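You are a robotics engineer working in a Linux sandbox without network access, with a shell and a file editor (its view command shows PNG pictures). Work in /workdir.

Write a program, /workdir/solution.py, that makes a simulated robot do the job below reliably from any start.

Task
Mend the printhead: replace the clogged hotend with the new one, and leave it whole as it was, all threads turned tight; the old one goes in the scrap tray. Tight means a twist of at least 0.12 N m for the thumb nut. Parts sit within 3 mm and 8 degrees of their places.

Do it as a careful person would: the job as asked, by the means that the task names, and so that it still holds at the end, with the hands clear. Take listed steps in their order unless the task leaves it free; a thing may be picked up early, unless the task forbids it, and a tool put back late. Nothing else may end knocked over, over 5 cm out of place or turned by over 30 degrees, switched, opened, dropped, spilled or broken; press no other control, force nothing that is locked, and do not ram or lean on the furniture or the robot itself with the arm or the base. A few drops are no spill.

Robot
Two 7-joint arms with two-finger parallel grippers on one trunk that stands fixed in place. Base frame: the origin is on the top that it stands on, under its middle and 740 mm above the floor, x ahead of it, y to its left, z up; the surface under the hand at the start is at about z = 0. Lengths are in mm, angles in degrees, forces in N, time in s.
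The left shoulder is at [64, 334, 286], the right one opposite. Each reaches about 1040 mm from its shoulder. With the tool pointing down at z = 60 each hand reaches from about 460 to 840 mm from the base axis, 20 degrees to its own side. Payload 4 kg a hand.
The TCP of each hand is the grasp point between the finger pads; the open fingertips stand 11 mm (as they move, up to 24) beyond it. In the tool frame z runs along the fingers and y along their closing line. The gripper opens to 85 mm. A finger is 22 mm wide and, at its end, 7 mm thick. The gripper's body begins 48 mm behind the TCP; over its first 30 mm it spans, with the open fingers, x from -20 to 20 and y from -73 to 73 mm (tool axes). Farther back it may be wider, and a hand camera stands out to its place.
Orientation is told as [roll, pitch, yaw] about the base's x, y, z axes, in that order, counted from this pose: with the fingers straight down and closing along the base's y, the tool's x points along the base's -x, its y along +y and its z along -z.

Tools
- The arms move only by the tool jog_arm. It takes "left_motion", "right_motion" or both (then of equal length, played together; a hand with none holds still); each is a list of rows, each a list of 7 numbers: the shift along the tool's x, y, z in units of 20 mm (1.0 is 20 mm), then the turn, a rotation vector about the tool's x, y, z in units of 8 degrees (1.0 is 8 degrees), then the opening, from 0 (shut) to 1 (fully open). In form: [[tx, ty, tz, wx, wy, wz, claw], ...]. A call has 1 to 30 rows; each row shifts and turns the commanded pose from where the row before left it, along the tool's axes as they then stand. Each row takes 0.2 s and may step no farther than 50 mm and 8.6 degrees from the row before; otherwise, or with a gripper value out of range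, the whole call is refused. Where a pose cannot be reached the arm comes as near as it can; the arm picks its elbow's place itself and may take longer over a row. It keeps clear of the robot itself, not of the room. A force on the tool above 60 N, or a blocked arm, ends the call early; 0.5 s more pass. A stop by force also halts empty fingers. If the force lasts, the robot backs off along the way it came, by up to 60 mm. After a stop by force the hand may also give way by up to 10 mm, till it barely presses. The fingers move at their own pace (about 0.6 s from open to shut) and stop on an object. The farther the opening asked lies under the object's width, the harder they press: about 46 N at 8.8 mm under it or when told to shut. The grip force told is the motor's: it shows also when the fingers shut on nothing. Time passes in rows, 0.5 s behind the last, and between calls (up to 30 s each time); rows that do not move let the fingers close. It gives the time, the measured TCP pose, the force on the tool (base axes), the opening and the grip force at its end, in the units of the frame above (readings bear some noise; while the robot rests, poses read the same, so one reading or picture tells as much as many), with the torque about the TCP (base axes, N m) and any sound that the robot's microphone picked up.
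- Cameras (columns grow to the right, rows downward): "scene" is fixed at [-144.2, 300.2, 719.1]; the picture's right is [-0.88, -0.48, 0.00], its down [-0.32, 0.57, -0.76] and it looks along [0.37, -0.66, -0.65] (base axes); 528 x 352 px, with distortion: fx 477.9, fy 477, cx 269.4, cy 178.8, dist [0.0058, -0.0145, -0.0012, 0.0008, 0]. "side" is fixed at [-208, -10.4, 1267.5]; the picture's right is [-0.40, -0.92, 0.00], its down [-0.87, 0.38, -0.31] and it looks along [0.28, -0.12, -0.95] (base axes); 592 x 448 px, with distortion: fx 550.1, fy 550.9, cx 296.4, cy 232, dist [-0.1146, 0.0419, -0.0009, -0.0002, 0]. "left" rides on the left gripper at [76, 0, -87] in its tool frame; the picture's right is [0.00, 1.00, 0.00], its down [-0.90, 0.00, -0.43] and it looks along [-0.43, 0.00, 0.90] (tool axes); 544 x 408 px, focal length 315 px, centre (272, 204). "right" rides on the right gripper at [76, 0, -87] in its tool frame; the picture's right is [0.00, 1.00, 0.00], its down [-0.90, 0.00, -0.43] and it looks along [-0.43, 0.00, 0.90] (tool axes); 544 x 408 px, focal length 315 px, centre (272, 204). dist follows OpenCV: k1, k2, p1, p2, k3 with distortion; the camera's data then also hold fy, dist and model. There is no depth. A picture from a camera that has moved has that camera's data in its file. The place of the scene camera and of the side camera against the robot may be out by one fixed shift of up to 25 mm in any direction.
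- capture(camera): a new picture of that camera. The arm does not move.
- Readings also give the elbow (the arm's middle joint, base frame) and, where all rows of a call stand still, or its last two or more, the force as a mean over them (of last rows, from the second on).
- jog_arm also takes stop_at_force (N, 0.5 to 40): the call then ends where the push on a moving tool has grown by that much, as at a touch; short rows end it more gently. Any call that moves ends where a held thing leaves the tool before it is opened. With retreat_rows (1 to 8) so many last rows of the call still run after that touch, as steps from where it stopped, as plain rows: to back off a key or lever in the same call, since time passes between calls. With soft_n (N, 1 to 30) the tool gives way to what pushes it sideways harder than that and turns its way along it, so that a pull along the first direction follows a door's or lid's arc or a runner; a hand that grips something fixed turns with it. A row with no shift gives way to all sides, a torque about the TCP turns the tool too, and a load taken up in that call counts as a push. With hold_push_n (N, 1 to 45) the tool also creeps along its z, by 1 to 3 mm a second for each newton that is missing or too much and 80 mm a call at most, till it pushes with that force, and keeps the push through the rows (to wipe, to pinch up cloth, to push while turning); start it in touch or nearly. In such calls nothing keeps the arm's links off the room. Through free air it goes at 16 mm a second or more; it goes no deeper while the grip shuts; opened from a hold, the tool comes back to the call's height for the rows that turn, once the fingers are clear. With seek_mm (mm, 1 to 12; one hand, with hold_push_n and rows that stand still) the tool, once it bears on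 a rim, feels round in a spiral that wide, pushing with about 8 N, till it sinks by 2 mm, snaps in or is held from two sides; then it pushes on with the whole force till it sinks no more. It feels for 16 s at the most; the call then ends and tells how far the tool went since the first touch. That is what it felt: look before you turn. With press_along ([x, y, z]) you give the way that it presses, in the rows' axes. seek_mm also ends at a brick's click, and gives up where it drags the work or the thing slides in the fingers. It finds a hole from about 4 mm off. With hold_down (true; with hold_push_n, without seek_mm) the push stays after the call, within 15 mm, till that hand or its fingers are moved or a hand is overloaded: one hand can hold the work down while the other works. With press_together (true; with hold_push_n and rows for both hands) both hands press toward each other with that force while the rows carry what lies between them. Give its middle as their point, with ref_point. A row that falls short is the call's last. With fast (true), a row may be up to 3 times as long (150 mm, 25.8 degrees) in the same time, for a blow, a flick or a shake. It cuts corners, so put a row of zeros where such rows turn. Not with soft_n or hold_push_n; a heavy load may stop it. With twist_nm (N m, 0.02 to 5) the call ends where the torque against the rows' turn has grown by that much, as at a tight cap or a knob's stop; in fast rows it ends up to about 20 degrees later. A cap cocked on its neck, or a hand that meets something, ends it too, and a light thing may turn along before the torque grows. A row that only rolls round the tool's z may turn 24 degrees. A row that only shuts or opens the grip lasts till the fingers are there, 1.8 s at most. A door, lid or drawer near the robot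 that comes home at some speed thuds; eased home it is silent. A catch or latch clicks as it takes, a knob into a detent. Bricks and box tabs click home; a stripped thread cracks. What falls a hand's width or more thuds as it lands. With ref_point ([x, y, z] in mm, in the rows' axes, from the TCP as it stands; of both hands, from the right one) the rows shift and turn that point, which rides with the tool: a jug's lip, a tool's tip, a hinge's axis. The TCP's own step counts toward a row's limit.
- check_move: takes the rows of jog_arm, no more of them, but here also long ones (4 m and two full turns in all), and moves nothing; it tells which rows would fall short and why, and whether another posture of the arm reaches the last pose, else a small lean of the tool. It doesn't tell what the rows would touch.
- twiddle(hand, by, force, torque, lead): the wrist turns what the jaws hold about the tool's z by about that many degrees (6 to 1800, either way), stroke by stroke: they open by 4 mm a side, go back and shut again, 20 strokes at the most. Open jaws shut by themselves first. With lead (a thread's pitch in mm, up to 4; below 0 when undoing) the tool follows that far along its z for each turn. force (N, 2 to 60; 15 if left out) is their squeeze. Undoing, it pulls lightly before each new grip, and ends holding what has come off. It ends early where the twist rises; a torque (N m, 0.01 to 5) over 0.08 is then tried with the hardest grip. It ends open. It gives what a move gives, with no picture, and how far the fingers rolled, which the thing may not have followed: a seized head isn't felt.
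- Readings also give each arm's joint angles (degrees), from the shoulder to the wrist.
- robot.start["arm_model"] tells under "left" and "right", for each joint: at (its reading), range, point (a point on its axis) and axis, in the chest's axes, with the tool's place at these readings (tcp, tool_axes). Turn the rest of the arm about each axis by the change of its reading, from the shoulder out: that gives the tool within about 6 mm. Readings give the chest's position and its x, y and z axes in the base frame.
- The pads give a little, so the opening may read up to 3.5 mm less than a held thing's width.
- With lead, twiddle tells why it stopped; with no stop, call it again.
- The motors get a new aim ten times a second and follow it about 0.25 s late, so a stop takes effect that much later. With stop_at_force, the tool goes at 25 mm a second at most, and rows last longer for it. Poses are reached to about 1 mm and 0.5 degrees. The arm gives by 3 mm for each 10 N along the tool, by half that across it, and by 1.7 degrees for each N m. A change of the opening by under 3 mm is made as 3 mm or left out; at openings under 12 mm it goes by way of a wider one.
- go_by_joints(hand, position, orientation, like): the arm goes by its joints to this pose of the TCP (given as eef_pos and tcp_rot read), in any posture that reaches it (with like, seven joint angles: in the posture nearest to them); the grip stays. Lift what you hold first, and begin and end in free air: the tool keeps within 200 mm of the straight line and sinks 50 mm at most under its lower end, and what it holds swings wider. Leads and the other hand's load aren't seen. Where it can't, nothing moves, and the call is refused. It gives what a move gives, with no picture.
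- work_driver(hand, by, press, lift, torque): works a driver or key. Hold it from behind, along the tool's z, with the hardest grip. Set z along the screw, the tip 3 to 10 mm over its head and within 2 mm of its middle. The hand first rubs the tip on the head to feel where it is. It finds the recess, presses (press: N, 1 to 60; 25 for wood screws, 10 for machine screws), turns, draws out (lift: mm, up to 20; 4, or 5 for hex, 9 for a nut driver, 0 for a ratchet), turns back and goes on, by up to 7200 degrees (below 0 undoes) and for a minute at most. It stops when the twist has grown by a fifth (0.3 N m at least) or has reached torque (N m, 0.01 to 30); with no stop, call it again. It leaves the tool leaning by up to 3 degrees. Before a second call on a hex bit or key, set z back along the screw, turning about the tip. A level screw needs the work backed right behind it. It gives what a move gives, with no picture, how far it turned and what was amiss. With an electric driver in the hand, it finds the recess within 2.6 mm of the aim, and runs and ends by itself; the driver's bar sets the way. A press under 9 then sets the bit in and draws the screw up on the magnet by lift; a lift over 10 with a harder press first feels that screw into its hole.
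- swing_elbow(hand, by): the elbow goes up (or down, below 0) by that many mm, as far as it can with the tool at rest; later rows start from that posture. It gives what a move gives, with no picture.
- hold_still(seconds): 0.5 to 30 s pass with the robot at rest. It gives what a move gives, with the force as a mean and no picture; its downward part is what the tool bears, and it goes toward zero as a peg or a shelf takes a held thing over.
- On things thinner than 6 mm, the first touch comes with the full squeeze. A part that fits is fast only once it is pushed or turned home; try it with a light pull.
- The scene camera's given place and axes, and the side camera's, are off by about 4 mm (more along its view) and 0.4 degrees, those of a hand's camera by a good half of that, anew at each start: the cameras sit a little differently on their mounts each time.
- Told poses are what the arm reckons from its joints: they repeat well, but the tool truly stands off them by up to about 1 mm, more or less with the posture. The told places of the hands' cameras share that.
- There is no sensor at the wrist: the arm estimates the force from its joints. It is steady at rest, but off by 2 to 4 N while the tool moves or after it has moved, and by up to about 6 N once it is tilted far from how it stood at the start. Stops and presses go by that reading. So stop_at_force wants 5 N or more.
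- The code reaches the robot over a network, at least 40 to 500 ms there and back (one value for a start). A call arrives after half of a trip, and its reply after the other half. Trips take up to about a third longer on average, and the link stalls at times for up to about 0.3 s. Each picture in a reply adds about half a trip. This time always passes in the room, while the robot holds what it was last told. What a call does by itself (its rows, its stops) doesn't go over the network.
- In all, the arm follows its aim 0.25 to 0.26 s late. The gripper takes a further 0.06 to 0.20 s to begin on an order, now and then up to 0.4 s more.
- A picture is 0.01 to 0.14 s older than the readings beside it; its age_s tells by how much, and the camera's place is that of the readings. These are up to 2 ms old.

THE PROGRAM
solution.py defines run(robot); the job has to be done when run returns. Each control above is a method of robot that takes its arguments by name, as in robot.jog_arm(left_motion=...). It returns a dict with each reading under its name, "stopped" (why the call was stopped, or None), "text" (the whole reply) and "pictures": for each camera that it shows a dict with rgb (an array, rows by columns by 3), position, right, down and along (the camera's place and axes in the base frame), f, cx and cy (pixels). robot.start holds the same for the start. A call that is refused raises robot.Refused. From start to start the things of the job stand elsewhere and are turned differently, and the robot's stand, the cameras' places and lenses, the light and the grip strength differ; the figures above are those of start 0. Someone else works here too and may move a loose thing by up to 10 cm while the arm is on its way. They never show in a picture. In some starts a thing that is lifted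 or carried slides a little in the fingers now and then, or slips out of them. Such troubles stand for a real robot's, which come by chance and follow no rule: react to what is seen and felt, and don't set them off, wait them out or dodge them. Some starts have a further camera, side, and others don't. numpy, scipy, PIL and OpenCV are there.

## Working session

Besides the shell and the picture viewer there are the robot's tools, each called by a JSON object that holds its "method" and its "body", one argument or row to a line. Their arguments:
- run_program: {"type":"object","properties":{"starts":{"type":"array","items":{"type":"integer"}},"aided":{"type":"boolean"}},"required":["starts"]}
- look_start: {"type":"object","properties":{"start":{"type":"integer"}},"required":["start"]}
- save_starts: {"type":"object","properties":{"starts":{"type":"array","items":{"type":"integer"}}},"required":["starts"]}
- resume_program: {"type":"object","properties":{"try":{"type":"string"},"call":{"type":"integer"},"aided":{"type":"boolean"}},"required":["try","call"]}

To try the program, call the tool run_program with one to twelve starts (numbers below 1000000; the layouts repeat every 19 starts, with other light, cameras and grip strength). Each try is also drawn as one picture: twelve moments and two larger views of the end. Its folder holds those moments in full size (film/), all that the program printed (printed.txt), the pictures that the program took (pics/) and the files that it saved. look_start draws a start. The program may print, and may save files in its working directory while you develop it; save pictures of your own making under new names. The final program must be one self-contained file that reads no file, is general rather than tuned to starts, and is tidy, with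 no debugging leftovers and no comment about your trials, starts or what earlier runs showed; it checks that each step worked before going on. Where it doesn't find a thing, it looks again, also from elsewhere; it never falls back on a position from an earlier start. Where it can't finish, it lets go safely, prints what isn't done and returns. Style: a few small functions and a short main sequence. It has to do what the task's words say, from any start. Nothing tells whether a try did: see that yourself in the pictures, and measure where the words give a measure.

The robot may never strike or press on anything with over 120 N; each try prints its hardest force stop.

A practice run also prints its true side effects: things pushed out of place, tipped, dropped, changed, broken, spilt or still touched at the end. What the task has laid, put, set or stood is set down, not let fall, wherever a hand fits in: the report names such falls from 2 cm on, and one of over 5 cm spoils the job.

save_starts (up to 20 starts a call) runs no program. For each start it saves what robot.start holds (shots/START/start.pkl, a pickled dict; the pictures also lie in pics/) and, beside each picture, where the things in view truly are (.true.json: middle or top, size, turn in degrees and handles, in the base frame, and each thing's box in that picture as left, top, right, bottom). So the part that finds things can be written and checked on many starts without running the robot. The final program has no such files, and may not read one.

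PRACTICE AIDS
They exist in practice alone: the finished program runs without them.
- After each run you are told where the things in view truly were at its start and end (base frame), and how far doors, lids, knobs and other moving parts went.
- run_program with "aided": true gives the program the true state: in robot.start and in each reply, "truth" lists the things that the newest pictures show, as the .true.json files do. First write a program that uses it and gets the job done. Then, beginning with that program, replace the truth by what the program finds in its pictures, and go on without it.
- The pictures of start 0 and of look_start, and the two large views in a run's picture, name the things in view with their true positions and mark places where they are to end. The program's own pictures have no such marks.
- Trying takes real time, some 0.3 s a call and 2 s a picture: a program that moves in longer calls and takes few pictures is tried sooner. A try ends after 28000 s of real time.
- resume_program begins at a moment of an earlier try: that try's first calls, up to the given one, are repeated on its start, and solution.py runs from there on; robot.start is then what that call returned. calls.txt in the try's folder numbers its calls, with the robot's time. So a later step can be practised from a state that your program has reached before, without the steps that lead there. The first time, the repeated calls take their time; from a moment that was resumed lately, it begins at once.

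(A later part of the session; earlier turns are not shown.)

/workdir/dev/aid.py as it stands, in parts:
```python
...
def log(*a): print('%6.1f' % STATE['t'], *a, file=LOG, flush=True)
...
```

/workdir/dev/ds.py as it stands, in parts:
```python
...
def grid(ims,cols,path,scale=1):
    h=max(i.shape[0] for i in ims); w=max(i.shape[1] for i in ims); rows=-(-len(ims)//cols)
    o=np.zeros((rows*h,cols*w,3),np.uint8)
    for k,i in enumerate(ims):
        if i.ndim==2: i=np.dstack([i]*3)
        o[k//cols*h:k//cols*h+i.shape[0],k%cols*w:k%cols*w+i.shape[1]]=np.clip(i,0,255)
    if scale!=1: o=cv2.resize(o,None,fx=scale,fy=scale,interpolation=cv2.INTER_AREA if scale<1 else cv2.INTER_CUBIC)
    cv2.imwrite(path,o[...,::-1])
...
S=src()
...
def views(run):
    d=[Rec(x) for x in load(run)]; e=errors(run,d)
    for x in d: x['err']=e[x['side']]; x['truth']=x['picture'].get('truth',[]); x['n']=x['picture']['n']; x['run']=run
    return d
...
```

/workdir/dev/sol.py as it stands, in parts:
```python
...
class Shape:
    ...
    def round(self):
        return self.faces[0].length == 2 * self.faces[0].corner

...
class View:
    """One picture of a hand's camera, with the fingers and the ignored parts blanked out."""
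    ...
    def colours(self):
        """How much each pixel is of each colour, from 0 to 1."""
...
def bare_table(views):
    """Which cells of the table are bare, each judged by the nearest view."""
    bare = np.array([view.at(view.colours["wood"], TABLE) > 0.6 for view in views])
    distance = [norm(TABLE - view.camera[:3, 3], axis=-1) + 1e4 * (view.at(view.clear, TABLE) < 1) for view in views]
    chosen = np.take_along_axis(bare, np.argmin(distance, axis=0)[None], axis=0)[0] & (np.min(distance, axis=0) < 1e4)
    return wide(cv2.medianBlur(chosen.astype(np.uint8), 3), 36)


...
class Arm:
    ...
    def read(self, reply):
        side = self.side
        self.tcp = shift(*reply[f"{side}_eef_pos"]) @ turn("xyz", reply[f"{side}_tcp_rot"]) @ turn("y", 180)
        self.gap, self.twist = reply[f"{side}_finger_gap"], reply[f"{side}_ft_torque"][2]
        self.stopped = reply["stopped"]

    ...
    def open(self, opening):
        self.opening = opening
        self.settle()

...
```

```bash
cd /workdir/runs; for s in 57 61 72; do echo == $s; grep -h "confirm\|spot\|!!\|felt_twist [0-9-]" 015_start$s/log.txt | cut -c1-150; done
```

```text
== 57
  38.0   spot scrap tray True (191.2 -301.3 0.0 y112.7 t0) 5 err [0.7 1.  0. ] 0.7 head (169.2 -100.9 -0.0 y-0.1 t0)
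  38.0   spot new hotend True (78.9 -158.0 0.0 y33.7 t0) 5 err [-1.8 -0.7  0. ] 0.7 head (169.2 -100.9 -0.0 y-0.1 t0)
  43.7   confirm left thumb nut (169.2 -66.7 67.0 y-0.1 t0) moved 0.2 like 1.00 err [ 0.7 -0.8  0. ] 0.0
 198.8   confirm left thumb nut (252.4 -222.1 0.0 y-0.1 t0) moved 2.1 like 0.99 err [-1.  -0.5  0. ] 0.0
 203.1   confirm right thumb nut (169.4 -134.2 67.0 y-0.1 t0) moved 0.7 like 0.91 err [ 0.2 -0.6  0. ] 0.0
 355.8   confirm right thumb nut (284.2 18.0 0.0 y89.9 t0) moved 2.0 like 0.99 err [0.8 0.1 0. ] 0.0
 358.6   confirm fan cover (169.0 -100.9 55.0 y90.7 t0) moved 0.2 like 0.93 err [ 0.9 -1.   0. ] -0.3
 380.6   confirm fan cover (239.8 120.4 0.0 y90.7 t0) moved 0.5 like 1.00 err [ 0.6 -0.2  0. ] -0.3
 384.2   confirm hotend clamp (169.0 -100.8 50.0 y90.7 t0) moved 0.3 like 0.79 err [ 0.7 -1.1  0. ] -0.3
 406.8   confirm hotend clamp (343.3 114.9 0.0 y90.6 t0) moved 1.4 like 0.88 err [1.1 0.3 0. ] 0.6
 411.1   confirm clogged hotend (168.5 -101.0 36.0 y0.0 t0) moved 0.8 like 0.86 err [-1.5 -1.  -0. ] 0.0
 426.6   confirm scrap tray (189.0 -301.4 0.0 y112.2 t0) moved 2.2 like 0.86 err [-0. -1.  0.] 0.2
 436.0   confirm clogged hotend (186.3 -313.9 4.0 y-112.3 t0) moved 1.5 like 0.92 err [ 0.2 -1.2 -0. ] -0.3
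 436.0   confirm scrap tray (188.8 -301.6 0.0 y112.4 t0) moved 0.4 like 0.94 err [ 0.1 -1.3  0. ] 0.4
 445.1   confirm new hotend (78.3 -157.5 0.0 y32.1 t0) moved 0.8 like 1.00 err [-2.1  0.1  0. ] -0.9
 468.5   confirm new hotend (169.0 -101.5 36.0 y0.1 t0) moved 0.7 like 1.00 err [-2.  -0.5 -0. ] 0.1
 472.5   confirm hotend clamp (343.3 114.7 0.0 y90.5 t0) moved 0.2 like 0.86 err [1.3 0.3 0. ] 0.5
 497.3   confirm hotend clamp (169.7 -100.8 50.0 y89.8 t0) moved 0.5 like 0.76 err [ 0.8 -0.3  0. ] -0.2
 500.8   confirm fan cover (239.9 120.0 0.0 y90.6 t0) moved 0.4 like 1.00 err [ 1.  -0.2  0. ] -0.4
 526.8   confirm fan cover (168.8 -100.9 55.0 y89.7 t0) moved 0.4 like 0.93 err [-0.1 -1.2  0. ] -0.3
 531.2   confirm left thumb nut (251.3 -221.8 0.0 y-0.1 t0) moved 1.2 like 0.99 err [-0.9  0.6  0. ] 0.0
 539.2 < pick !! the left thumb nut is not in the fingers | new[159, -101, 43]/-90/0 clamp[170, -100, 53]/-90/0 cover[170, -101, 61]/-90/0 nut[295, -1
 547.9   spot left thumb nut True (293.6 -192.0 0.0 y0.0 t0) 2 err [-1.   1.4  0. ] 0.0 head (169.2 -100.9 -0.0 y-0.1 t0)
 554.0   confirm left thumb nut (295.1 -191.6 0.0 y0.0 t0) moved 1.6 like 0.91 err [-0.6 -0.1  0. ] 0.0
 576.2   confirm left thumb nut (169.5 -66.9 71.8 y-0.1 t0) moved 0.3 like 1.00 err [-0.9  0.5 -0.2] 0.0
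 579.5   confirm right thumb nut (284.7 17.4 0.0 y89.9 t0) moved 0.8 like 0.79 err [0.2 0.6 0. ] 0.0
 603.0   confirm right thumb nut (169.4 -134.7 71.8 y59.9 t0) moved 0.2 like 0.97 err [-0.   1.  -0.2] 0.0
 607.4   confirm left thumb nut (169.2 -66.8 71.8 y-0.1 t0) moved 0.3 like 1.00 err [-0.8  0.8 -0.2] 0.0
 719.7   confirm right thumb nut (169.2 -134.3 71.8 y59.9 t0) moved 0.4 like 0.91 err [ 0.3  0.8 -0.2] 0.0
 849.7 < felt_twist 0.0 | nut[170, -66, 73]/-98/0 nut[170, -134, 72]/98/0
 881.0 < felt_twist 0.2 | nut[170, -66, 73]/-98/0 nut[170, -134, 72]/47/0
 886.1   confirm left thumb nut (169.6 -66.6 67.0 y-0.1 t0) moved 0.5 like 1.00 err [ 0.6 -0.3  0. ] 0.0
 930.5 < felt_twist 0.26 | nut[170, -66, 73]/136/0 nut[170, -134, 72]/47/0
 935.2   confirm right thumb nut (169.6 -134.6 67.0 y-0.1 t0) moved 0.5 like 0.92 err [-0.7 -0.1  0. ] 0.0
 944.9 < felt_twist 0.12000000000000001 | nut[170, -66, 73]/136/0 nut[170, -134, 72]/47/0
== 61
  42.3   spot scrap tray True (295.9 -429.6 0.0 y3.5 t0) 5 err [-2.1  0.5  0. ] -0.5 head (169.4 -299.3 0.0 y0.0 t0)
  42.3   spot new hotend True (250.6 -582.3 0.0 y21.4 t0) 5 err [-0.6  2.8  0. ] 0.4 head (169.4 -299.3 0.0 y0.0 t0)
  49.9   confirm left thumb nut (169.8 -265.4 67.0 y0.0 t0) moved 0.4 like 1.00 err [-0.6 -0.2  0. ] 0.0
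 279.7   confirm left thumb nut (318.8 -279.7 0.0 y0.0 t0) moved 1.2 like 0.99 err [-0.7 -1.   0. ] 0.0
 284.7   confirm right thumb nut (169.2 -333.9 67.0 y0.0 t0) moved 0.7 like 0.97 err [-0.1 -0.8  0. ] 0.0
 632.6   confirm right thumb nut (320.9 -225.1 0.0 y0.0 t0) moved 1.5 like 1.00 err [-0.6 -0.9  0. ] 0.0
 637.1   confirm fan cover (169.4 -299.4 55.0 y90.8 t0) moved 0.2 like 0.95 err [-0.6 -0.6  0. ] -0.2
 660.9   confirm fan cover (247.5 -64.4 0.0 y90.8 t0) moved 0.6 like 1.00 err [-0.6 -0.5  0. ] -0.2
 665.4   confirm hotend clamp (169.7 -299.6 50.0 y90.8 t0) moved 0.4 like 0.83 err [-0.4 -0.3  0. ] -0.2
 689.2   confirm hotend clamp (84.5 -128.2 0.0 y90.6 t0) moved 0.5 like 0.93 err [-0.8 -0.5  0. ] -0.4
 694.6   confirm clogged hotend (168.8 -300.1 36.0 y0.3 t0) moved 1.1 like 0.84 err [-1.2 -0.3  0. ] -0.7
 714.4   confirm scrap tray (294.8 -427.8 0.0 y3.9 t0) moved 2.1 like 0.97 err [-3.   2.4  0. ] -0.1
 725.2   confirm clogged hotend (287.3 -421.3 4.0 y138.5 t0) moved 0.6 like 0.91 err [-0.4  0.1 -0. ] 0.5
 725.2   confirm scrap tray (294.9 -427.7 0.0 y3.6 t0) moved 0.1 like 0.90 err [-3.   2.5  0. ] -0.4
 748.6   confirm new hotend (250.8 -583.4 0.0 y21.2 t0) moved 1.2 like 0.98 err [-0.8  1.7  0. ] 0.2
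 777.6   confirm new hotend (335.9 -163.3 0.0 y21.0 t0) moved 0.7 like 0.98 err [-1.5 -0.1  0. ] 0.0
 795.6   confirm new hotend (336.3 -161.9 0.0 y20.5 t0) moved 1.4 like 0.99 err [-0.6  1.1  0. ] -0.5
 829.0   confirm new hotend (168.8 -299.0 36.0 y0.1 t0) moved 0.7 like 1.00 err [-1.2  1.   0. ] 0.1
 836.5   confirm hotend clamp (84.4 -128.3 0.0 y90.5 t0) moved 0.2 like 0.93 err [-0.7 -0.6  0. ] -0.5
 862.1   confirm hotend clamp (169.4 -299.8 50.0 y90.4 t0) moved 0.6 like 0.89 err [-0.2 -0.6  0. ] 0.4
 866.3   confirm fan cover (247.5 -64.3 0.0 y90.8 t0) moved 0.2 like 1.00 err [-0.7 -0.5  0. ] -0.2
 892.4   confirm fan cover (168.9 -299.6 55.0 y90.0 t0) moved 0.6 like 0.96 err [-0.4 -0.1  0. ] -0.0
 898.0   confirm left thumb nut (318.7 -279.9 0.0 y0.0 t0) moved 0.2 like 0.99 err [-0.6 -1.1  0. ] 0.0
 921.6   confirm left thumb nut (169.3 -265.8 71.8 y0.0 t0) moved 0.6 like 0.95 err [-0.4 -0.6 -0.2] 0.0
 926.7   confirm right thumb nut (320.9 -225.1 0.0 y0.0 t0) moved 0.0 like 1.00 err [-0.6 -0.9  0. ] 0.0
 938.2 < pick !! the right thumb nut is not in the fingers | new[158, -300, 43]/-90/0 cover[169, -300, 61]/-90/0 nut[170, -266, 77]/-70/0 nut[322, -22
 947.3   spot right thumb nut True (321.2 -224.4 0.0 y0.0 t0) 2 err [-1.  -0.1  0. ] 0.0 head (169.4 -299.3 0.0 y0.0 t0)
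 953.4   confirm right thumb nut (321.2 -224.6 0.0 y0.0 t0) moved 0.3 like 1.00 err [-0.8 -0.4  0. ] 0.0
 977.7   confirm right thumb nut (169.4 -333.9 71.8 y0.0 t0) moved 0.7 like 0.98 err [-0.4 -0.4 -0.2] 0.0
 981.3   confirm left thumb nut (169.3 -265.8 71.8 y0.0 t0) moved 0.0 like 0.94 err [-0.4 -0.6 -0.2] 0.0
1028.3 < run_down !! the hand met something beside the left thumb nut | new[158, -300, 43]/-90/0 clamp[170, -301, 53]/-90/0 cover[170, -300, 61]/-90/0
1029.1 < back_off !! the left arm did not arrive (it fell short) | new[158, -300, 43]/-90/0 clamp[170, -301, 53]/-90/0 cover[170, -300, 61]/-90/0 nut[
1029.1 < recover !! the left arm did not arrive (it fell short) | new[158, -300, 43]/-90/0 clamp[170, -301, 53]/-90/0 cover[170, -300, 61]/-90/0 nut[1
1030.5 < back_off !! the left arm did not arrive (stopped in row 1 (left hand): the arm was blocked (hand on the robot's body); the commanded pose is 
1030.5 < recover !! the left arm did not arrive (stopped in row 1 (left hand): the arm was blocked (hand on the robot's body); the commanded pose is n
1031.4 < back_off !! the left arm did not arrive (it fell short) | new[158, -300, 43]/-90/0 clamp[170, -300, 53]/-90/0 cover[171, -300, 61]/-90/0 nut[
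1031.4 < recover !! the left arm did not arrive (it fell short) | new[158, -300, 43]/-90/0 clamp[170, -300, 53]/-90/0 cover[171, -300, 61]/-90/0 nut[1
1032.3 < back_off !! the left arm did not arrive (it fell short) | new[158, -300, 43]/-90/0 clamp[170, -300, 53]/-90/0 cover[171, -300, 61]/-90/0 nut[
1032.3 < recover !! the left arm did not arrive (it fell short) | new[158, -300, 43]/-90/0 clamp[170, -300, 53]/-90/0 cover[171, -300, 61]/-90/0 nut[1
1032.3 < screw_down !! the left thumb nut could not be screwed down | new[158, -300, 43]/-90/0 clamp[170, -300, 53]/-90/0 cover[171, -300, 61]/-90/0 n
1033.2 < back_off !! the left arm did not arrive (it fell short) | new[158, -300, 43]/-90/0 clamp[170, -300, 53]/-90/0 cover[171, -300, 61]/-90/0 nut[
== 72
  39.4   spot scrap tray True (175.0 -287.0 0.0 y100.7 t0) 5 err [-2.1 -0.6  0. ] -0.3 head (119.9 -50.1 0.0 y0.1 t0)
  39.4   spot new hotend True (-5.5 -242.4 0.0 y-107.0 t0) 5 err [-0.1 -0.   0. ] 0.0 head (119.9 -50.1 0.0 y0.1 t0)
  45.6   confirm left thumb nut (120.3 -16.3 67.0 y0.1 t0) moved 0.5 like 0.99 err [0.3 0.3 0. ] 0.0
 191.9   confirm left thumb nut (145.4 72.3 0.0 y0.1 t0) moved 1.4 like 0.89 err [-0.2  0.4  0. ] 0.0
 195.3   confirm right thumb nut (120.3 -83.4 67.0 y0.1 t0) moved 0.8 like 0.90 err [-0.6  0.3  0. ] 0.0
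 344.6   confirm right thumb nut (191.6 -172.4 0.0 y0.1 t0) moved 0.6 like 1.00 err [-0.4 -0.7  0. ] 0.0
 349.8   confirm fan cover (119.8 -49.7 55.0 y90.9 t0) moved 0.4 like 0.93 err [-0.3 -0.2  0. ] -0.1
 369.9 < set_down !! the fan cover does not go down into its place | new[-2, -231, 7]/163/0 clamp[120, -50, 53]/-89/0 cover[208, 120, 17]/-89/1 nut[14
 369.9 < put !! the fan cover does not go down into its place | new[-2, -231, 7]/163/0 clamp[120, -50, 53]/-89/0 cover[208, 120, 17]/-89/1 nut[145, 72
 382.4   confirm fan cover (208.6 118.6 0.0 y91.3 t0) moved 1.5 like 1.00 err [-0.7 -0.4  0. ] 0.3
 391.1   spot fan cover True (208.2 118.3 0.0 y91.3 t0) 2 err [-0.4 -0.8  0. ] 0.3 head (119.9 -50.1 0.0 y0.1 t0)
 394.7   confirm fan cover (208.5 118.8 0.0 y91.3 t0) moved 0.6 like 1.00 err [-0.8 -0.5  0. ] 0.3
 418.6 < set_down !! the fan cover does not go down into its place | new[-2, -231, 7]/163/0 clamp[120, -50, 53]/-89/0 cover[207, 120, 17]/-89/1 nut[14
 418.6 < put !! the fan cover does not go down into its place | new[-2, -231, 7]/163/0 clamp[120, -50, 53]/-89/0 cover[207, 120, 17]/-89/1 nut[145, 72
 431.1   confirm fan cover (208.1 118.5 0.0 y91.5 t0) moved 1.5 like 1.00 err [-0.5  0.1  0. ] 0.5
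 439.8   spot fan cover True (207.6 118.2 0.0 y91.5 t0) 2 err [-0.2 -0.4  0. ] 0.5 head (119.9 -50.1 0.0 y0.1 t0)
 443.2   confirm fan cover (208.0 118.3 0.0 y91.5 t0) moved 0.4 like 1.00 err [-0.3  0.   0. ] 0.5
 469.7   confirm fan cover (207.8 126.2 0.0 y91.7 t0) moved 6.2 like 0.93 err [-7.2 -0.1  0. ] 0.7
 473.4   confirm hotend clamp (119.5 -49.7 50.0 y90.9 t0) moved 0.5 like 0.77 err [-0.3 -0.5  0. ] -0.1
 498.0   confirm hotend clamp (313.7 304.0 0.0 y-179.3 t0) moved 1.7 like 0.87 err [-0.3  0.   0. ] -0.3
 503.2   confirm clogged hotend (119.6 -50.0 36.0 y1.5 t0) moved 0.3 like 0.92 err [-0.4 -0.   0. ] 1.5
 517.8   confirm scrap tray (173.1 -290.0 0.0 y100.4 t0) moved 3.5 like 0.87 err [ 0.4 -3.   0. ] -0.6
 528.0   confirm clogged hotend (186.2 -287.1 4.0 y11.4 t0) moved 2.4 like 0.97 err [-0.6 -0.3  0. ] 0.4
 528.0   confirm scrap tray (175.1 -289.7 0.0 y100.8 t0) moved 1.9 like 0.92 err [ 0.5 -1.1  0. ] -0.2
 538.2   confirm new hotend (-5.2 -241.3 0.0 y-106.7 t0) moved 1.2 like 0.98 err [-1.3 -0.1  0. ] 0.3
 546.8 < pick !! the fingers met something beside the new hotend | new[-2, -231, 7]/163/0 clamp[314, 304, 3]/1/0 cover[208, 119, 12]/-89/8 nut[145, 72
 567.6   spot new hotend True (-5.7 -241.2 0.0 y-107.1 t0) 2 err [-1.2 -0.5  0. ] -0.1 head (119.9 -50.1 0.0 y0.1 t0)
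 572.3   confirm new hotend (-5.6 -241.3 0.0 y-106.7 t0) moved 0.2 like 0.97 err [-1.1 -0.4  0. ] 0.3
 598.4   confirm new hotend (119.0 -52.3 36.0 y-4.3 t0) moved 2.4 like 0.95 err [-1.1 -2.5  0. ] -5.3
 603.6   confirm hotend clamp (313.9 304.0 0.0 y-179.3 t0) moved 0.2 like 0.85 err [-0.1  0.   0. ] -0.3
 629.7   confirm hotend clamp (119.8 -48.6 50.0 y90.2 t0) moved 1.5 like 0.80 err [-0.4 -0.2  0. ] 0.2
 633.2   confirm fan cover (207.9 125.9 0.0 y91.5 t0) moved 0.4 like 0.92 err [-6.9  0.   0. ] 0.5
 665.2   confirm fan cover (120.0 -49.1 55.0 y89.9 t0) moved 1.0 like 0.93 err [0.1 0.  0. ] -0.1
 669.8   confirm left thumb nut (144.1 71.9 0.0 y0.1 t0) moved 1.3 like 1.00 err [-0.  -0.9  0. ] 0.0
 691.8   confirm left thumb nut (119.4 -15.9 71.8 y0.1 t0) moved 0.5 like 0.95 err [-0.2 -0.6 -0.2] 0.0
 695.0   confirm right thumb nut (190.2 -171.8 0.0 y0.1 t0) moved 1.6 like 0.99 err [0.1 0.8 0. ] 0.0
 717.4   confirm right thumb nut (119.6 -84.0 71.8 y0.1 t0) moved 0.4 like 0.94 err [-0.   0.4 -0.2] 0.0
 721.3   confirm left thumb nut (119.9 -16.1 71.8 y0.1 t0) moved 0.5 like 0.99 err [ 0.1 -0.2 -0.2] 0.0
 829.0   confirm right thumb nut (120.2 -83.3 71.8 y0.1 t0) moved 0.9 like 0.92 err [ 0.7 -0.1 -0.2] 0.0
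 954.5 < felt_twist 0.0 | nut[120, -16, 73]/97/0 nut[120, -84, 72]/39/0
 970.5 < felt_twist 0.25 | nut[120, -16, 73]/97/0 nut[120, -84, 72]/-7/0
 975.3   confirm left thumb nut (120.1 -15.6 67.0 y0.1 t0) moved 0.5 like 0.99 err [ 0.3 -0.1  0. ] 0.0
 995.0 < felt_twist 0.22000000000000003 | nut[120, -16, 73]/-20/0 nut[120, -84, 72]/-7/0
1001.8   confirm right thumb nut (120.2 -84.0 67.0 y0.1 t0) moved 0.2 like 0.93 err [0.2 0.  0. ] 0.0
1011.9 < felt_twist 0.22 | nut[120, -16, 73]/-20/0 nut[120, -84, 72]/-7/0
```

```bash
cd /workdir/runs; grep -n -B22 -A22 "met something beside the left" 015_start61/log.txt | head -60 | cut -c1-250
```

```text
764-1002.5      jog l 5 {'twist_nm': 0.4} [170.7, -266.6, 93.0] [0.1, 0.5, 157.5] g 17.2 46.4 F [2.5, -7.2, 0.6] T 0.01 q [61, 57, -40, 65, 36, 68, -79]  
765-1002.5 < stroke 90.00000000000009 | nut[170, -266, 77]/112/0 nut[170, -334, 77]/-47/0
766-1004.2      jog l 1  [170.6, -266.7, 92.9] [0.1, 0.5, 157.5] g 28.0 0.2 F [-1.0, -0.4, 0.0] T 0.03 q [61, 57, -40, 65, 36, 68, -79]  
767-1006.5      jog l 7  [168.3, -263.0, 93.3] [-0.5, 0.2, -112.3] g 28.0 0.0 F [-1.5, -2.3, -1.0] T 0.08 q [91, 52, 25, 67, -22, 65, -133]  
768-1007.8      jog l 1  [170.5, -264.0, 93.2] [-0.2, 0.1, -112.3] g 17.2 47.0 F [0.7, -2.9, -1.0] T 0.11 q [91, 52, 25, 67, -22, 64, -133]  
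769-1007.8 > stroke left thumb nut  {'limit': 0.4}
770-1009.9      jog l 5 {'twist_nm': 0.4} [171.9, -267.0, 93.1] [0.2, 0.1, 157.8] g 17.2 46.8 F [5.8, -6.7, -1.5] T 0.12 q [61, 57, -40, 65, 36, 68, -79]  
771-1009.9 < stroke 90.00000000000009 | nut[170, -266, 77]/22/0 nut[170, -334, 77]/-47/0
772-1011.4      jog l 1  [171.8, -267.1, 93.0] [0.2, 0.1, 157.8] g 28.0 0.1 F [0.9, 0.8, -1.4] T 0.08 q [61, 57, -40, 65, 36, 68, -79]  
773-1013.7      jog l 7  [166.3, -261.2, 92.4] [-0.6, 0.2, -112.5] g 28.4 1.0 F [1.2, -1.5, -1.0] T 0.02 q [91, 52, 25, 68, -22, 64, -132]  
774-1015.0      jog l 1  [171.0, -262.9, 92.7] [-0.2, 0.3, -112.5] g 17.6 46.7 F [6.5, -4.1, -1.7] T 0.02 q [91, 52, 25, 67, -22, 64, -132]  
775-1015.0 > stroke left thumb nut  {'limit': 0.4}
776-1016.9      jog l 5 {'twist_nm': 0.4} [172.7, -267.6, 92.4] [0.2, 0.3, 157.7] g 17.6 46.5 F [7.6, -14.3, -2.2] T 0.1 q [61, 57, -40, 65, 36, 68, -79]  
777-1016.9 < stroke 90.00000000000009 | nut[170, -266, 77]/-10/0 nut[170, -334, 77]/-47/0
778-1018.4      jog l 1  [172.5, -267.6, 92.3] [0.2, 0.2, 157.5] g 28.0 0.0 F [-0.9, -0.2, -1.9] T 0.07 q [61, 57, -40, 65, 36, 68, -78]  
779-1020.7      jog l 7  [165.7, -260.7, 94.3] [-0.3, 0.2, -112.3] g 28.4 1.7 F [2.8, -3.2, -1.9] T 0.04 q [91, 52, 25, 68, -22, 64, -133]  
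780-1022.0      jog l 1  [171.1, -262.8, 94.8] [0.2, 0.0, -112.1] g 17.2 47.3 F [9.2, -8.9, -0.9] T -0.07 q [91, 52, 25, 68, -22, 64, -133]  
781-1022.0 > stroke left thumb nut  {'limit': 0.4}
782-1024.4      jog l 5 {'twist_nm': 0.4} [172.7, -267.3, 94.7] [0.4, 0.6, 158.4] g 17.2 47.0 F [11.8, -19.0, -0.9] T 0.02 q [61, 57, -40, 65, 36, 68, -79]  
783-1024.4 < stroke 90.00000000000009 | nut[170, -266, 76]/-36/0 nut[170, -334, 77]/-47/0
784-1025.9      jog l 1  [172.6, -267.3, 94.8] [0.3, 0.7, 158.6] g 28.4 0.1 F [-1.0, -0.3, -0.7] T -0.04 q [61, 57, -40, 66, 36, 68, -80]  
785-1028.3      jog l 7  [140.6, -269.2, 92.0] [-2.0, -2.9, -116.4] g 27.2 0.1 F [-19.0, -20.3, -7.6] T -0.75 q [91, 51, 23, 69, -24, 62, -129]  
786:1028.3 < run_down !! the hand met something beside the left thumb nut | new[158, -300, 43]/-90/0 clamp[170, -301, 53]/-90/0 cover[170, -300, 61]/-90/0 nut[170, -266, 76]/-113/0 nut[170, -334, 77]/-47/0 clo[296, -429, 11]/48/0 tray[298, -430, 11]/
787-1028.3 > recover left thumb nut 
788-1028.3 > back_off 
789-1029.1      jog l 1  [139.8, -268.5, 92.5] [-3.5, -2.3, -117.2] g 28.0 0.1 F [-16.0, -34.7, -35.7] T -1.39 q [90, 52, 22, 67, -24, 65, -128]  
790-1029.1 < back_off !! the left arm did not arrive (it fell short) | new[158, -300, 43]/-90/0 clamp[170, -301, 53]/-90/0 cover[170, -300, 61]/-90/0 nut[170, -266, 76]/-115/0 nut[170, -334, 77]/-47/0 clo[296, -429, 11]/48/0 tray[298, -430, 11]/4/0
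791-1029.1 < recover !! the left arm did not arrive (it fell short) | new[158, -300, 43]/-90/0 clamp[170, -301, 53]/-90/0 cover[170, -300, 61]/-90/0 nut[170, -266, 76]/-115/0 nut[170, -334, 77]/-47/0 clo[296, -429, 11]/48/0 tray[298, -430, 11]/4/0
792-1029.1 > recover left thumb nut 
793-1029.1 > back_off 
794-1030.5      jog l 1  [137.5, -267.9, 91.0] [-4.7, -3.3, -118.3] g 28.4 0.7 F [-1.1, 2.7, 0.6] T 0.04 q [89, 52, 21, 68, -24, 64, -126] stopped in row 1 (left hand): the arm was blocked (hand on the robot's body); the commanded pose is now the me 
795-1030.5 < back_off !! the left arm did not arrive (stopped in row 1 (left hand): the arm was blocked (hand on the robot's body); the commanded pose is now the measured one) | new[158, -300, 43]/-90/2 clamp[169, -300, 54]/-90/5 cover[170, -300, 62]
796-1030.5 < recover !! the left arm did not arrive (stopped in row 1 (left hand): the arm was blocked (hand on the robot's body); the commanded pose is now the measured one) | new[158, -300, 43]/-90/2 clamp[169, -300, 54]/-90/5 cover[170, -300, 62]/
797-1030.5 > recover left thumb nut 
798-1030.5 > back_off 
799-1031.4      jog l 1  [139.4, -268.3, 102.0] [-4.1, -2.3, -117.6] g 28.0 0.1 F [-1.9, 0.1, -1.6] T -0.11 q [90, 51, 22, 66, -23, 66, -128]  
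800-1031.4 < back_off !! the left arm did not arrive (it fell short) | new[158, -300, 43]/-90/0 clamp[170, -300, 53]/-90/0 cover[171, -300, 61]/-90/0 nut[170, -266, 76]/-151/0 nut[170, -334, 77]/-47/0 clo[296, -429, 11]/48/0 tray[298, -430, 11]/4/0
801-1031.4 < recover !! the left arm did not arrive (it fell short) | new[158, -300, 43]/-90/0 clamp[170, -300, 53]/-90/0 cover[171, -300, 61]/-90/0 nut[170, -266, 76]/-151/0 nut[170, -334, 77]/-47/0 clo[296, -429, 11]/48/0 tray[298, -430, 11]/4/0
802-1031.4 > recover left thumb nut 
803-1031.4 > back_off 
804-1032.3      jog l 1  [139.4, -268.3, 102.0] [-4.2, -2.3, -117.6] g 28.0 0.1 F [-1.6, 0.8, -1.1] T -0.1 q [90, 51, 22, 66, -23, 66, -128]  
805-1032.3 < back_off !! the left arm did not arrive (it fell short) | new[158, -300, 43]/-90/0 clamp[170, -300, 53]/-90/0 cover[171, -300, 61]/-90/0 nut[170, -266, 76]/-151/0 nut[170, -334, 77]/-47/0 clo[296, -429, 11]/48/0 tray[298, -430, 11]/4/0
806-1032.3 < recover !! the left arm did not arrive (it fell short) | new[158, -300, 43]/-90/0 clamp[170, -300, 53]/-90/0 cover[171, -300, 61]/-90/0 nut[170, -266, 76]/-151/0 nut[170, -334, 77]/-47/0 clo[296, -429, 11]/48/0 tray[298, -430, 11]/4/0
807-1032.3 < screw_down !! the left thumb nut could not be screwed down | new[158, -300, 43]/-90/0 clamp[170, -300, 53]/-90/0 cover[171, -300, 61]/-90/0 nut[170, -266, 76]/-151/0 nut[170, -334, 77]/-47/0 clo[296, -429, 11]/48/0 tray[298, -430, 11]/4/
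808-1032.3 > let_go 
```

```bash
cd /workdir && cat > dev/g1.py <<'E'
import re,glob,numpy as np,collections
from scipy.spatial.transform import Rotation as R
pat=re.compile(r"^\s*([\d.]+)\s+jog (\w) (\d+) (\{.*?\})? ?\[(.*?)\] \[(.*?)\] g ([-\d.]+) ([-\d.]+) F \[(.*?)\] T ([-\d.]+) q \[(.*?)\](.*)")
def parse(l):
    m=pat.match(l)
    if not m: return None
    f=lambda s:np.array([float(v) for v in s.split(',')])
    return dict(t=float(m[1]),side=m[2],n=int(m[3]),opt=m[4] or '',p=f(m[5]),r=f(m[6]),gap=float(m[7]),F=f(m[9]),T=float(m[10]),q=f(m[11]),rest=m[12])
def spin(j):
    M=R.from_euler('xyz',j['r'],degrees=True).as_matrix()@np.diag([-1,1,-1]); b=np.degrees(np.arctan2(j['p'][1]-330,j['p'][0]-60))
    return (np.degrees(np.arctan2(M[1,0],M[0,0]))-b+180)%360-180, np.degrees(np.arccos(-M[2,2]))
if __name__=='__main__':
  import sys
  for f in sorted(sum([glob.glob(f'/workdir/runs/{a}/log.txt') for a in sys.argv[1:]],[])):
    L=open(f).read().split('\n'); seen=collections.OrderedDict(); ph=0
    for i,l in enumerate(L):
        if '> reach_for' in l: ph+=1
        if '> stroke' in l:
            a=next(parse(x) for x in L[i::-1] if parse(x)); b=parse(L[i+1])
            if b and not b['rest'].strip(): seen.setdefault(ph,[]).append((a,b))
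    for ph,v in seen.items():
        a,b=v[len(v)//2]
        print(f.split('/')[-2],ph,len(v),'at',a['p'][:2].round(),'lean %.0f'%spin(a)[1],'spin %.0f..%.0f'%(spin(a)[0],spin(b)[0]),'q7 %d..%d'%(a['q'][6],b['q'][6]),'q3 %d..%d'%(a['q'][2],b['q'][2]),'rows',b['n'],'dt %.1f'%(b['t']-a['t']),'Fmax %.0f'%max(np.linalg.norm(y['F'][:2]) for x,y in v))
E
python dev/g1.py '015*' 014_start42 014_start45 014_start50 014_start55 014_start39 014_start47
```

```text
014_start39 1 12 at [120. -16.] lean 0 spin -77..103 q7 27..-48 q3 -60..70 rows 9 dt 3.0 Fmax 4
014_start39 2 13 at [120. -84.] lean 0 spin -121..59 q7 67..-17 q3 -72..56 rows 9 dt 2.9 Fmax 4
014_start39 3 11 at [120. -16.] lean 0 spin 103..-77 q7 -67..11 q3 45..-81 rows 9 dt 2.9 Fmax 6
014_start39 4 13 at [120. -84.] lean 0 spin 59..-121 q7 -21..63 q3 49..-77 rows 9 dt 2.9 Fmax 10
014_start39 5 2 at [120. -16.] lean 1 spin 103..-77 q7 -48..27 q3 71..-58 rows 9 dt 4.5 Fmax 4
014_start42 1 25 at [ 170. -266.] lean 0 spin 57..147 q7 -63..-119 q3 -11..53 rows 5 dt 1.8 Fmax 8
014_start42 2 33 at [ 173. -335.] lean 8 spin 65..133 q7 -62..-123 q3 -5..6 rows 10 dt 2.9 Fmax 8
014_start42 3 22 at [ 170. -266.] lean 0 spin 147..57 q7 -123..-68 q3 45..-20 rows 5 dt 3.0 Fmax 3
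014_start42 4 34 at [ 175. -327.] lean 8 spin 133..65 q7 -125..-63 q3 3..-9 rows 10 dt 2.5 Fmax 16
014_start42 5 1 at [ 170. -266.] lean 0 spin 147..57 q7 -130..-76 q3 30..-35 rows 5 dt 2.8 Fmax 3
014_start45 1 25 at [ 170. -266.] lean 0 spin 57..147 q7 -63..-119 q3 -12..53 rows 5 dt 2.0 Fmax 4
014_start45 2 33 at [ 173. -335.] lean 8 spin 65..133 q7 -62..-123 q3 -5..7 rows 10 dt 2.7 Fmax 7
014_start45 3 22 at [ 170. -266.] lean 1 spin 147..57 q7 -122..-67 q3 45..-20 rows 5 dt 2.1 Fmax 4
014_start45 4 32 at [ 175. -328.] lean 8 spin 132..65 q7 -125..-63 q3 1..-10 rows 10 dt 3.1 Fmax 16
014_start45 5 2 at [ 170. -266.] lean 0 spin 147..57 q7 -126..-73 q3 37..-29 rows 5 dt 3.0 Fmax 3
014_start47 1 9 at [170. -16.] lean 0 spin -130..140 q7 73..-89 q3 -71..66 rows 13 dt 4.6 Fmax 6
014_start47 2 13 at [170. -84.] lean 0 spin -127..53 q7 76..-8 q3 -69..60 rows 9 dt 3.6 Fmax 4
014_start47 3 8 at [170. -16.] lean 0 spin 140..-130 q7 -85..73 q3 69..-70 rows 13 dt 4.4 Fmax 5
014_start47 4 12 at [170. -84.] lean 0 spin 53..-127 q7 -8..75 q3 59..-69 rows 9 dt 3.1 Fmax 4
014_start50 1 25 at [ 170. -266.] lean 0 spin 57..147 q7 -64..-119 q3 -13..52 rows 5 dt 1.8 Fmax 7
014_start50 2 33 at [ 173. -334.] lean 8 spin 65..133 q7 -62..-123 q3 -6..6 rows 10 dt 2.6 Fmax 6
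014_start50 3 22 at [ 170. -265.] lean 0 spin 147..57 q7 -127..-73 q3 37..-29 rows 5 dt 1.8 Fmax 2
014_start50 4 32 at [ 175. -327.] lean 8 spin 132..65 q7 -131..-67 q3 -9..-22 rows 10 dt 2.5 Fmax 10
014_start50 5 1 at [ 172. -332.] lean 8 spin 133..66 q7 -129..-66 q3 -4..-16 rows 10 dt 3.8 Fmax 2
014_start50 6 2 at [ 170. -266.] lean 0 spin 147..57 q7 -133..-80 q3 23..-42 rows 5 dt 2.4 Fmax 2
014_start55 1 25 at [ 170. -266.] lean 0 spin 57..147 q7 -64..-120 q3 -14..51 rows 5 dt 1.9 Fmax 5
014_start55 2 33 at [ 172. -335.] lean 8 spin 65..133 q7 -62..-123 q3 -6..6 rows 10 dt 2.6 Fmax 8
014_start55 3 22 at [ 170. -266.] lean 0 spin 147..57 q7 -124..-70 q3 42..-24 rows 5 dt 1.9 Fmax 5
014_start55 4 34 at [ 175. -328.] lean 8 spin 133..65 q7 -130..-67 q3 -8..-22 rows 10 dt 2.6 Fmax 13
014_start55 5 2 at [ 170. -266.] lean 0 spin 147..57 q7 -128..-74 q3 33..-33 rows 5 dt 2.4 Fmax 6
015_start57 1 13 at [169. -66.] lean 0 spin -128..52 q7 74..-9 q3 -71..58 rows 9 dt 3.0 Fmax 8
015_start57 2 13 at [ 170. -134.] lean 0 spin -126..55 q7 74..-19 q3 -77..49 rows 9 dt 3.0 Fmax 7
015_start57 3 11 at [169. -67.] lean 1 spin 52..-128 q7 -6..76 q3 61..-67 rows 9 dt 3.3 Fmax 7
015_start57 4 13 at [ 170. -135.] lean 0 spin 54..-126 q7 -17..75 q3 52..-75 rows 9 dt 2.9 Fmax 8
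015_start57 5 1 at [169. -66.] lean 0 spin 52..-128 q7 -9..72 q3 56..-72 rows 9 dt 3.9 Fmax 1
015_start61 1 25 at [ 168. -266.] lean 0 spin 57..147 q7 -65..-120 q3 -14..51 rows 5 dt 2.1 Fmax 11
015_start61 2 33 at [ 172. -335.] lean 8 spin 65..133 q7 -62..-123 q3 -6..6 rows 10 dt 3.1 Fmax 11
015_start61 3 5 at [ 170. -264.] lean 0 spin 147..57 q7 -133..-79 q3 25..-40 rows 5 dt 2.1 Fmax 22
015_start72 1 12 at [120. -16.] lean 0 spin -77..103 q7 22..-54 q3 -67..62 rows 9 dt 3.2 Fmax 8
015_start72 2 13 at [120. -84.] lean 0 spin -120..60 q7 67..-16 q3 -71..57 rows 9 dt 2.9 Fmax 7
015_start72 3 11 at [120. -16.] lean 0 spin 103..-77 q7 -54..21 q3 60..-68 rows 9 dt 3.1 Fmax 7
015_start72 4 13 at [120. -84.] lean 0 spin 60..-121 q7 -17..66 q3 56..-72 rows 9 dt 2.9 Fmax 6
015_start72 5 1 at [119. -16.] lean 0 spin 103..-77 q7 -47..28 q3 71..-58 rows 9 dt 4.4 Fmax 5
```

View /workdir/runs/015_start72/film.png

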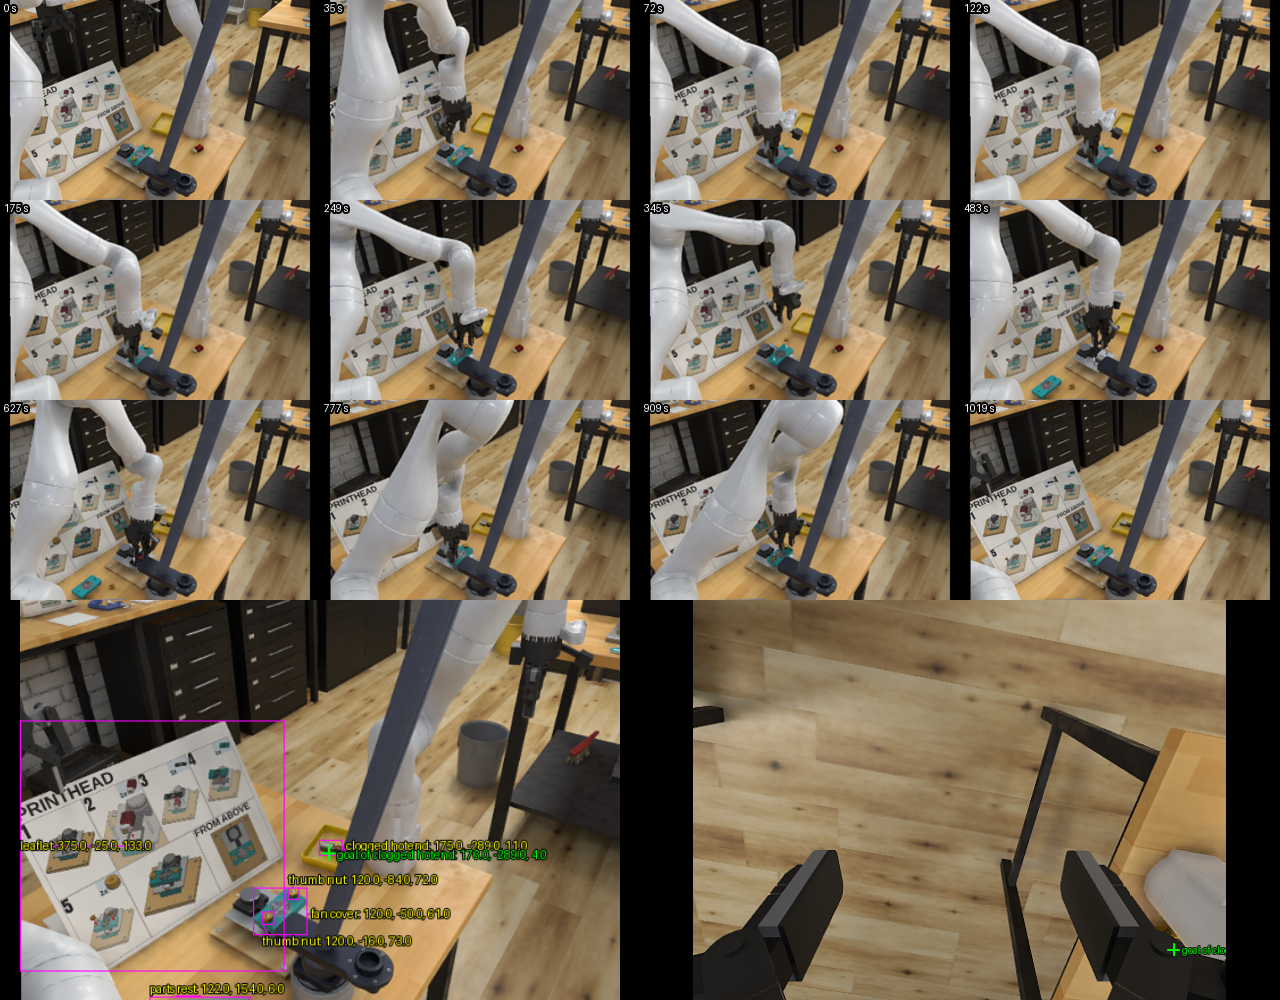

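```bash
cd /workdir/dev && cat > f5.py <<'E'
from ds import *
r=sys.argv[1]; d=views(r)[:5]; V=[S.View(x['picture'],x['gap'],x['err']) for x in d]
ims=[]
for v in V[2:]: ims+=[v.rgb]
for v in V[2:]: ims+=[v.colours['wood']*255]
ims.append(cv2.resize(S.bare_table(V)[::-1].astype(np.uint8)*255,None,fx=1.4,fy=1.4,interpolation=0))
grid(ims,3,'/workdir/v/a.png',.9)
E
python f5.py 015_start72; grep -n "leaf" /workdir/runs/015_start72/log.txt | head -2
```

```text
(no output)
```

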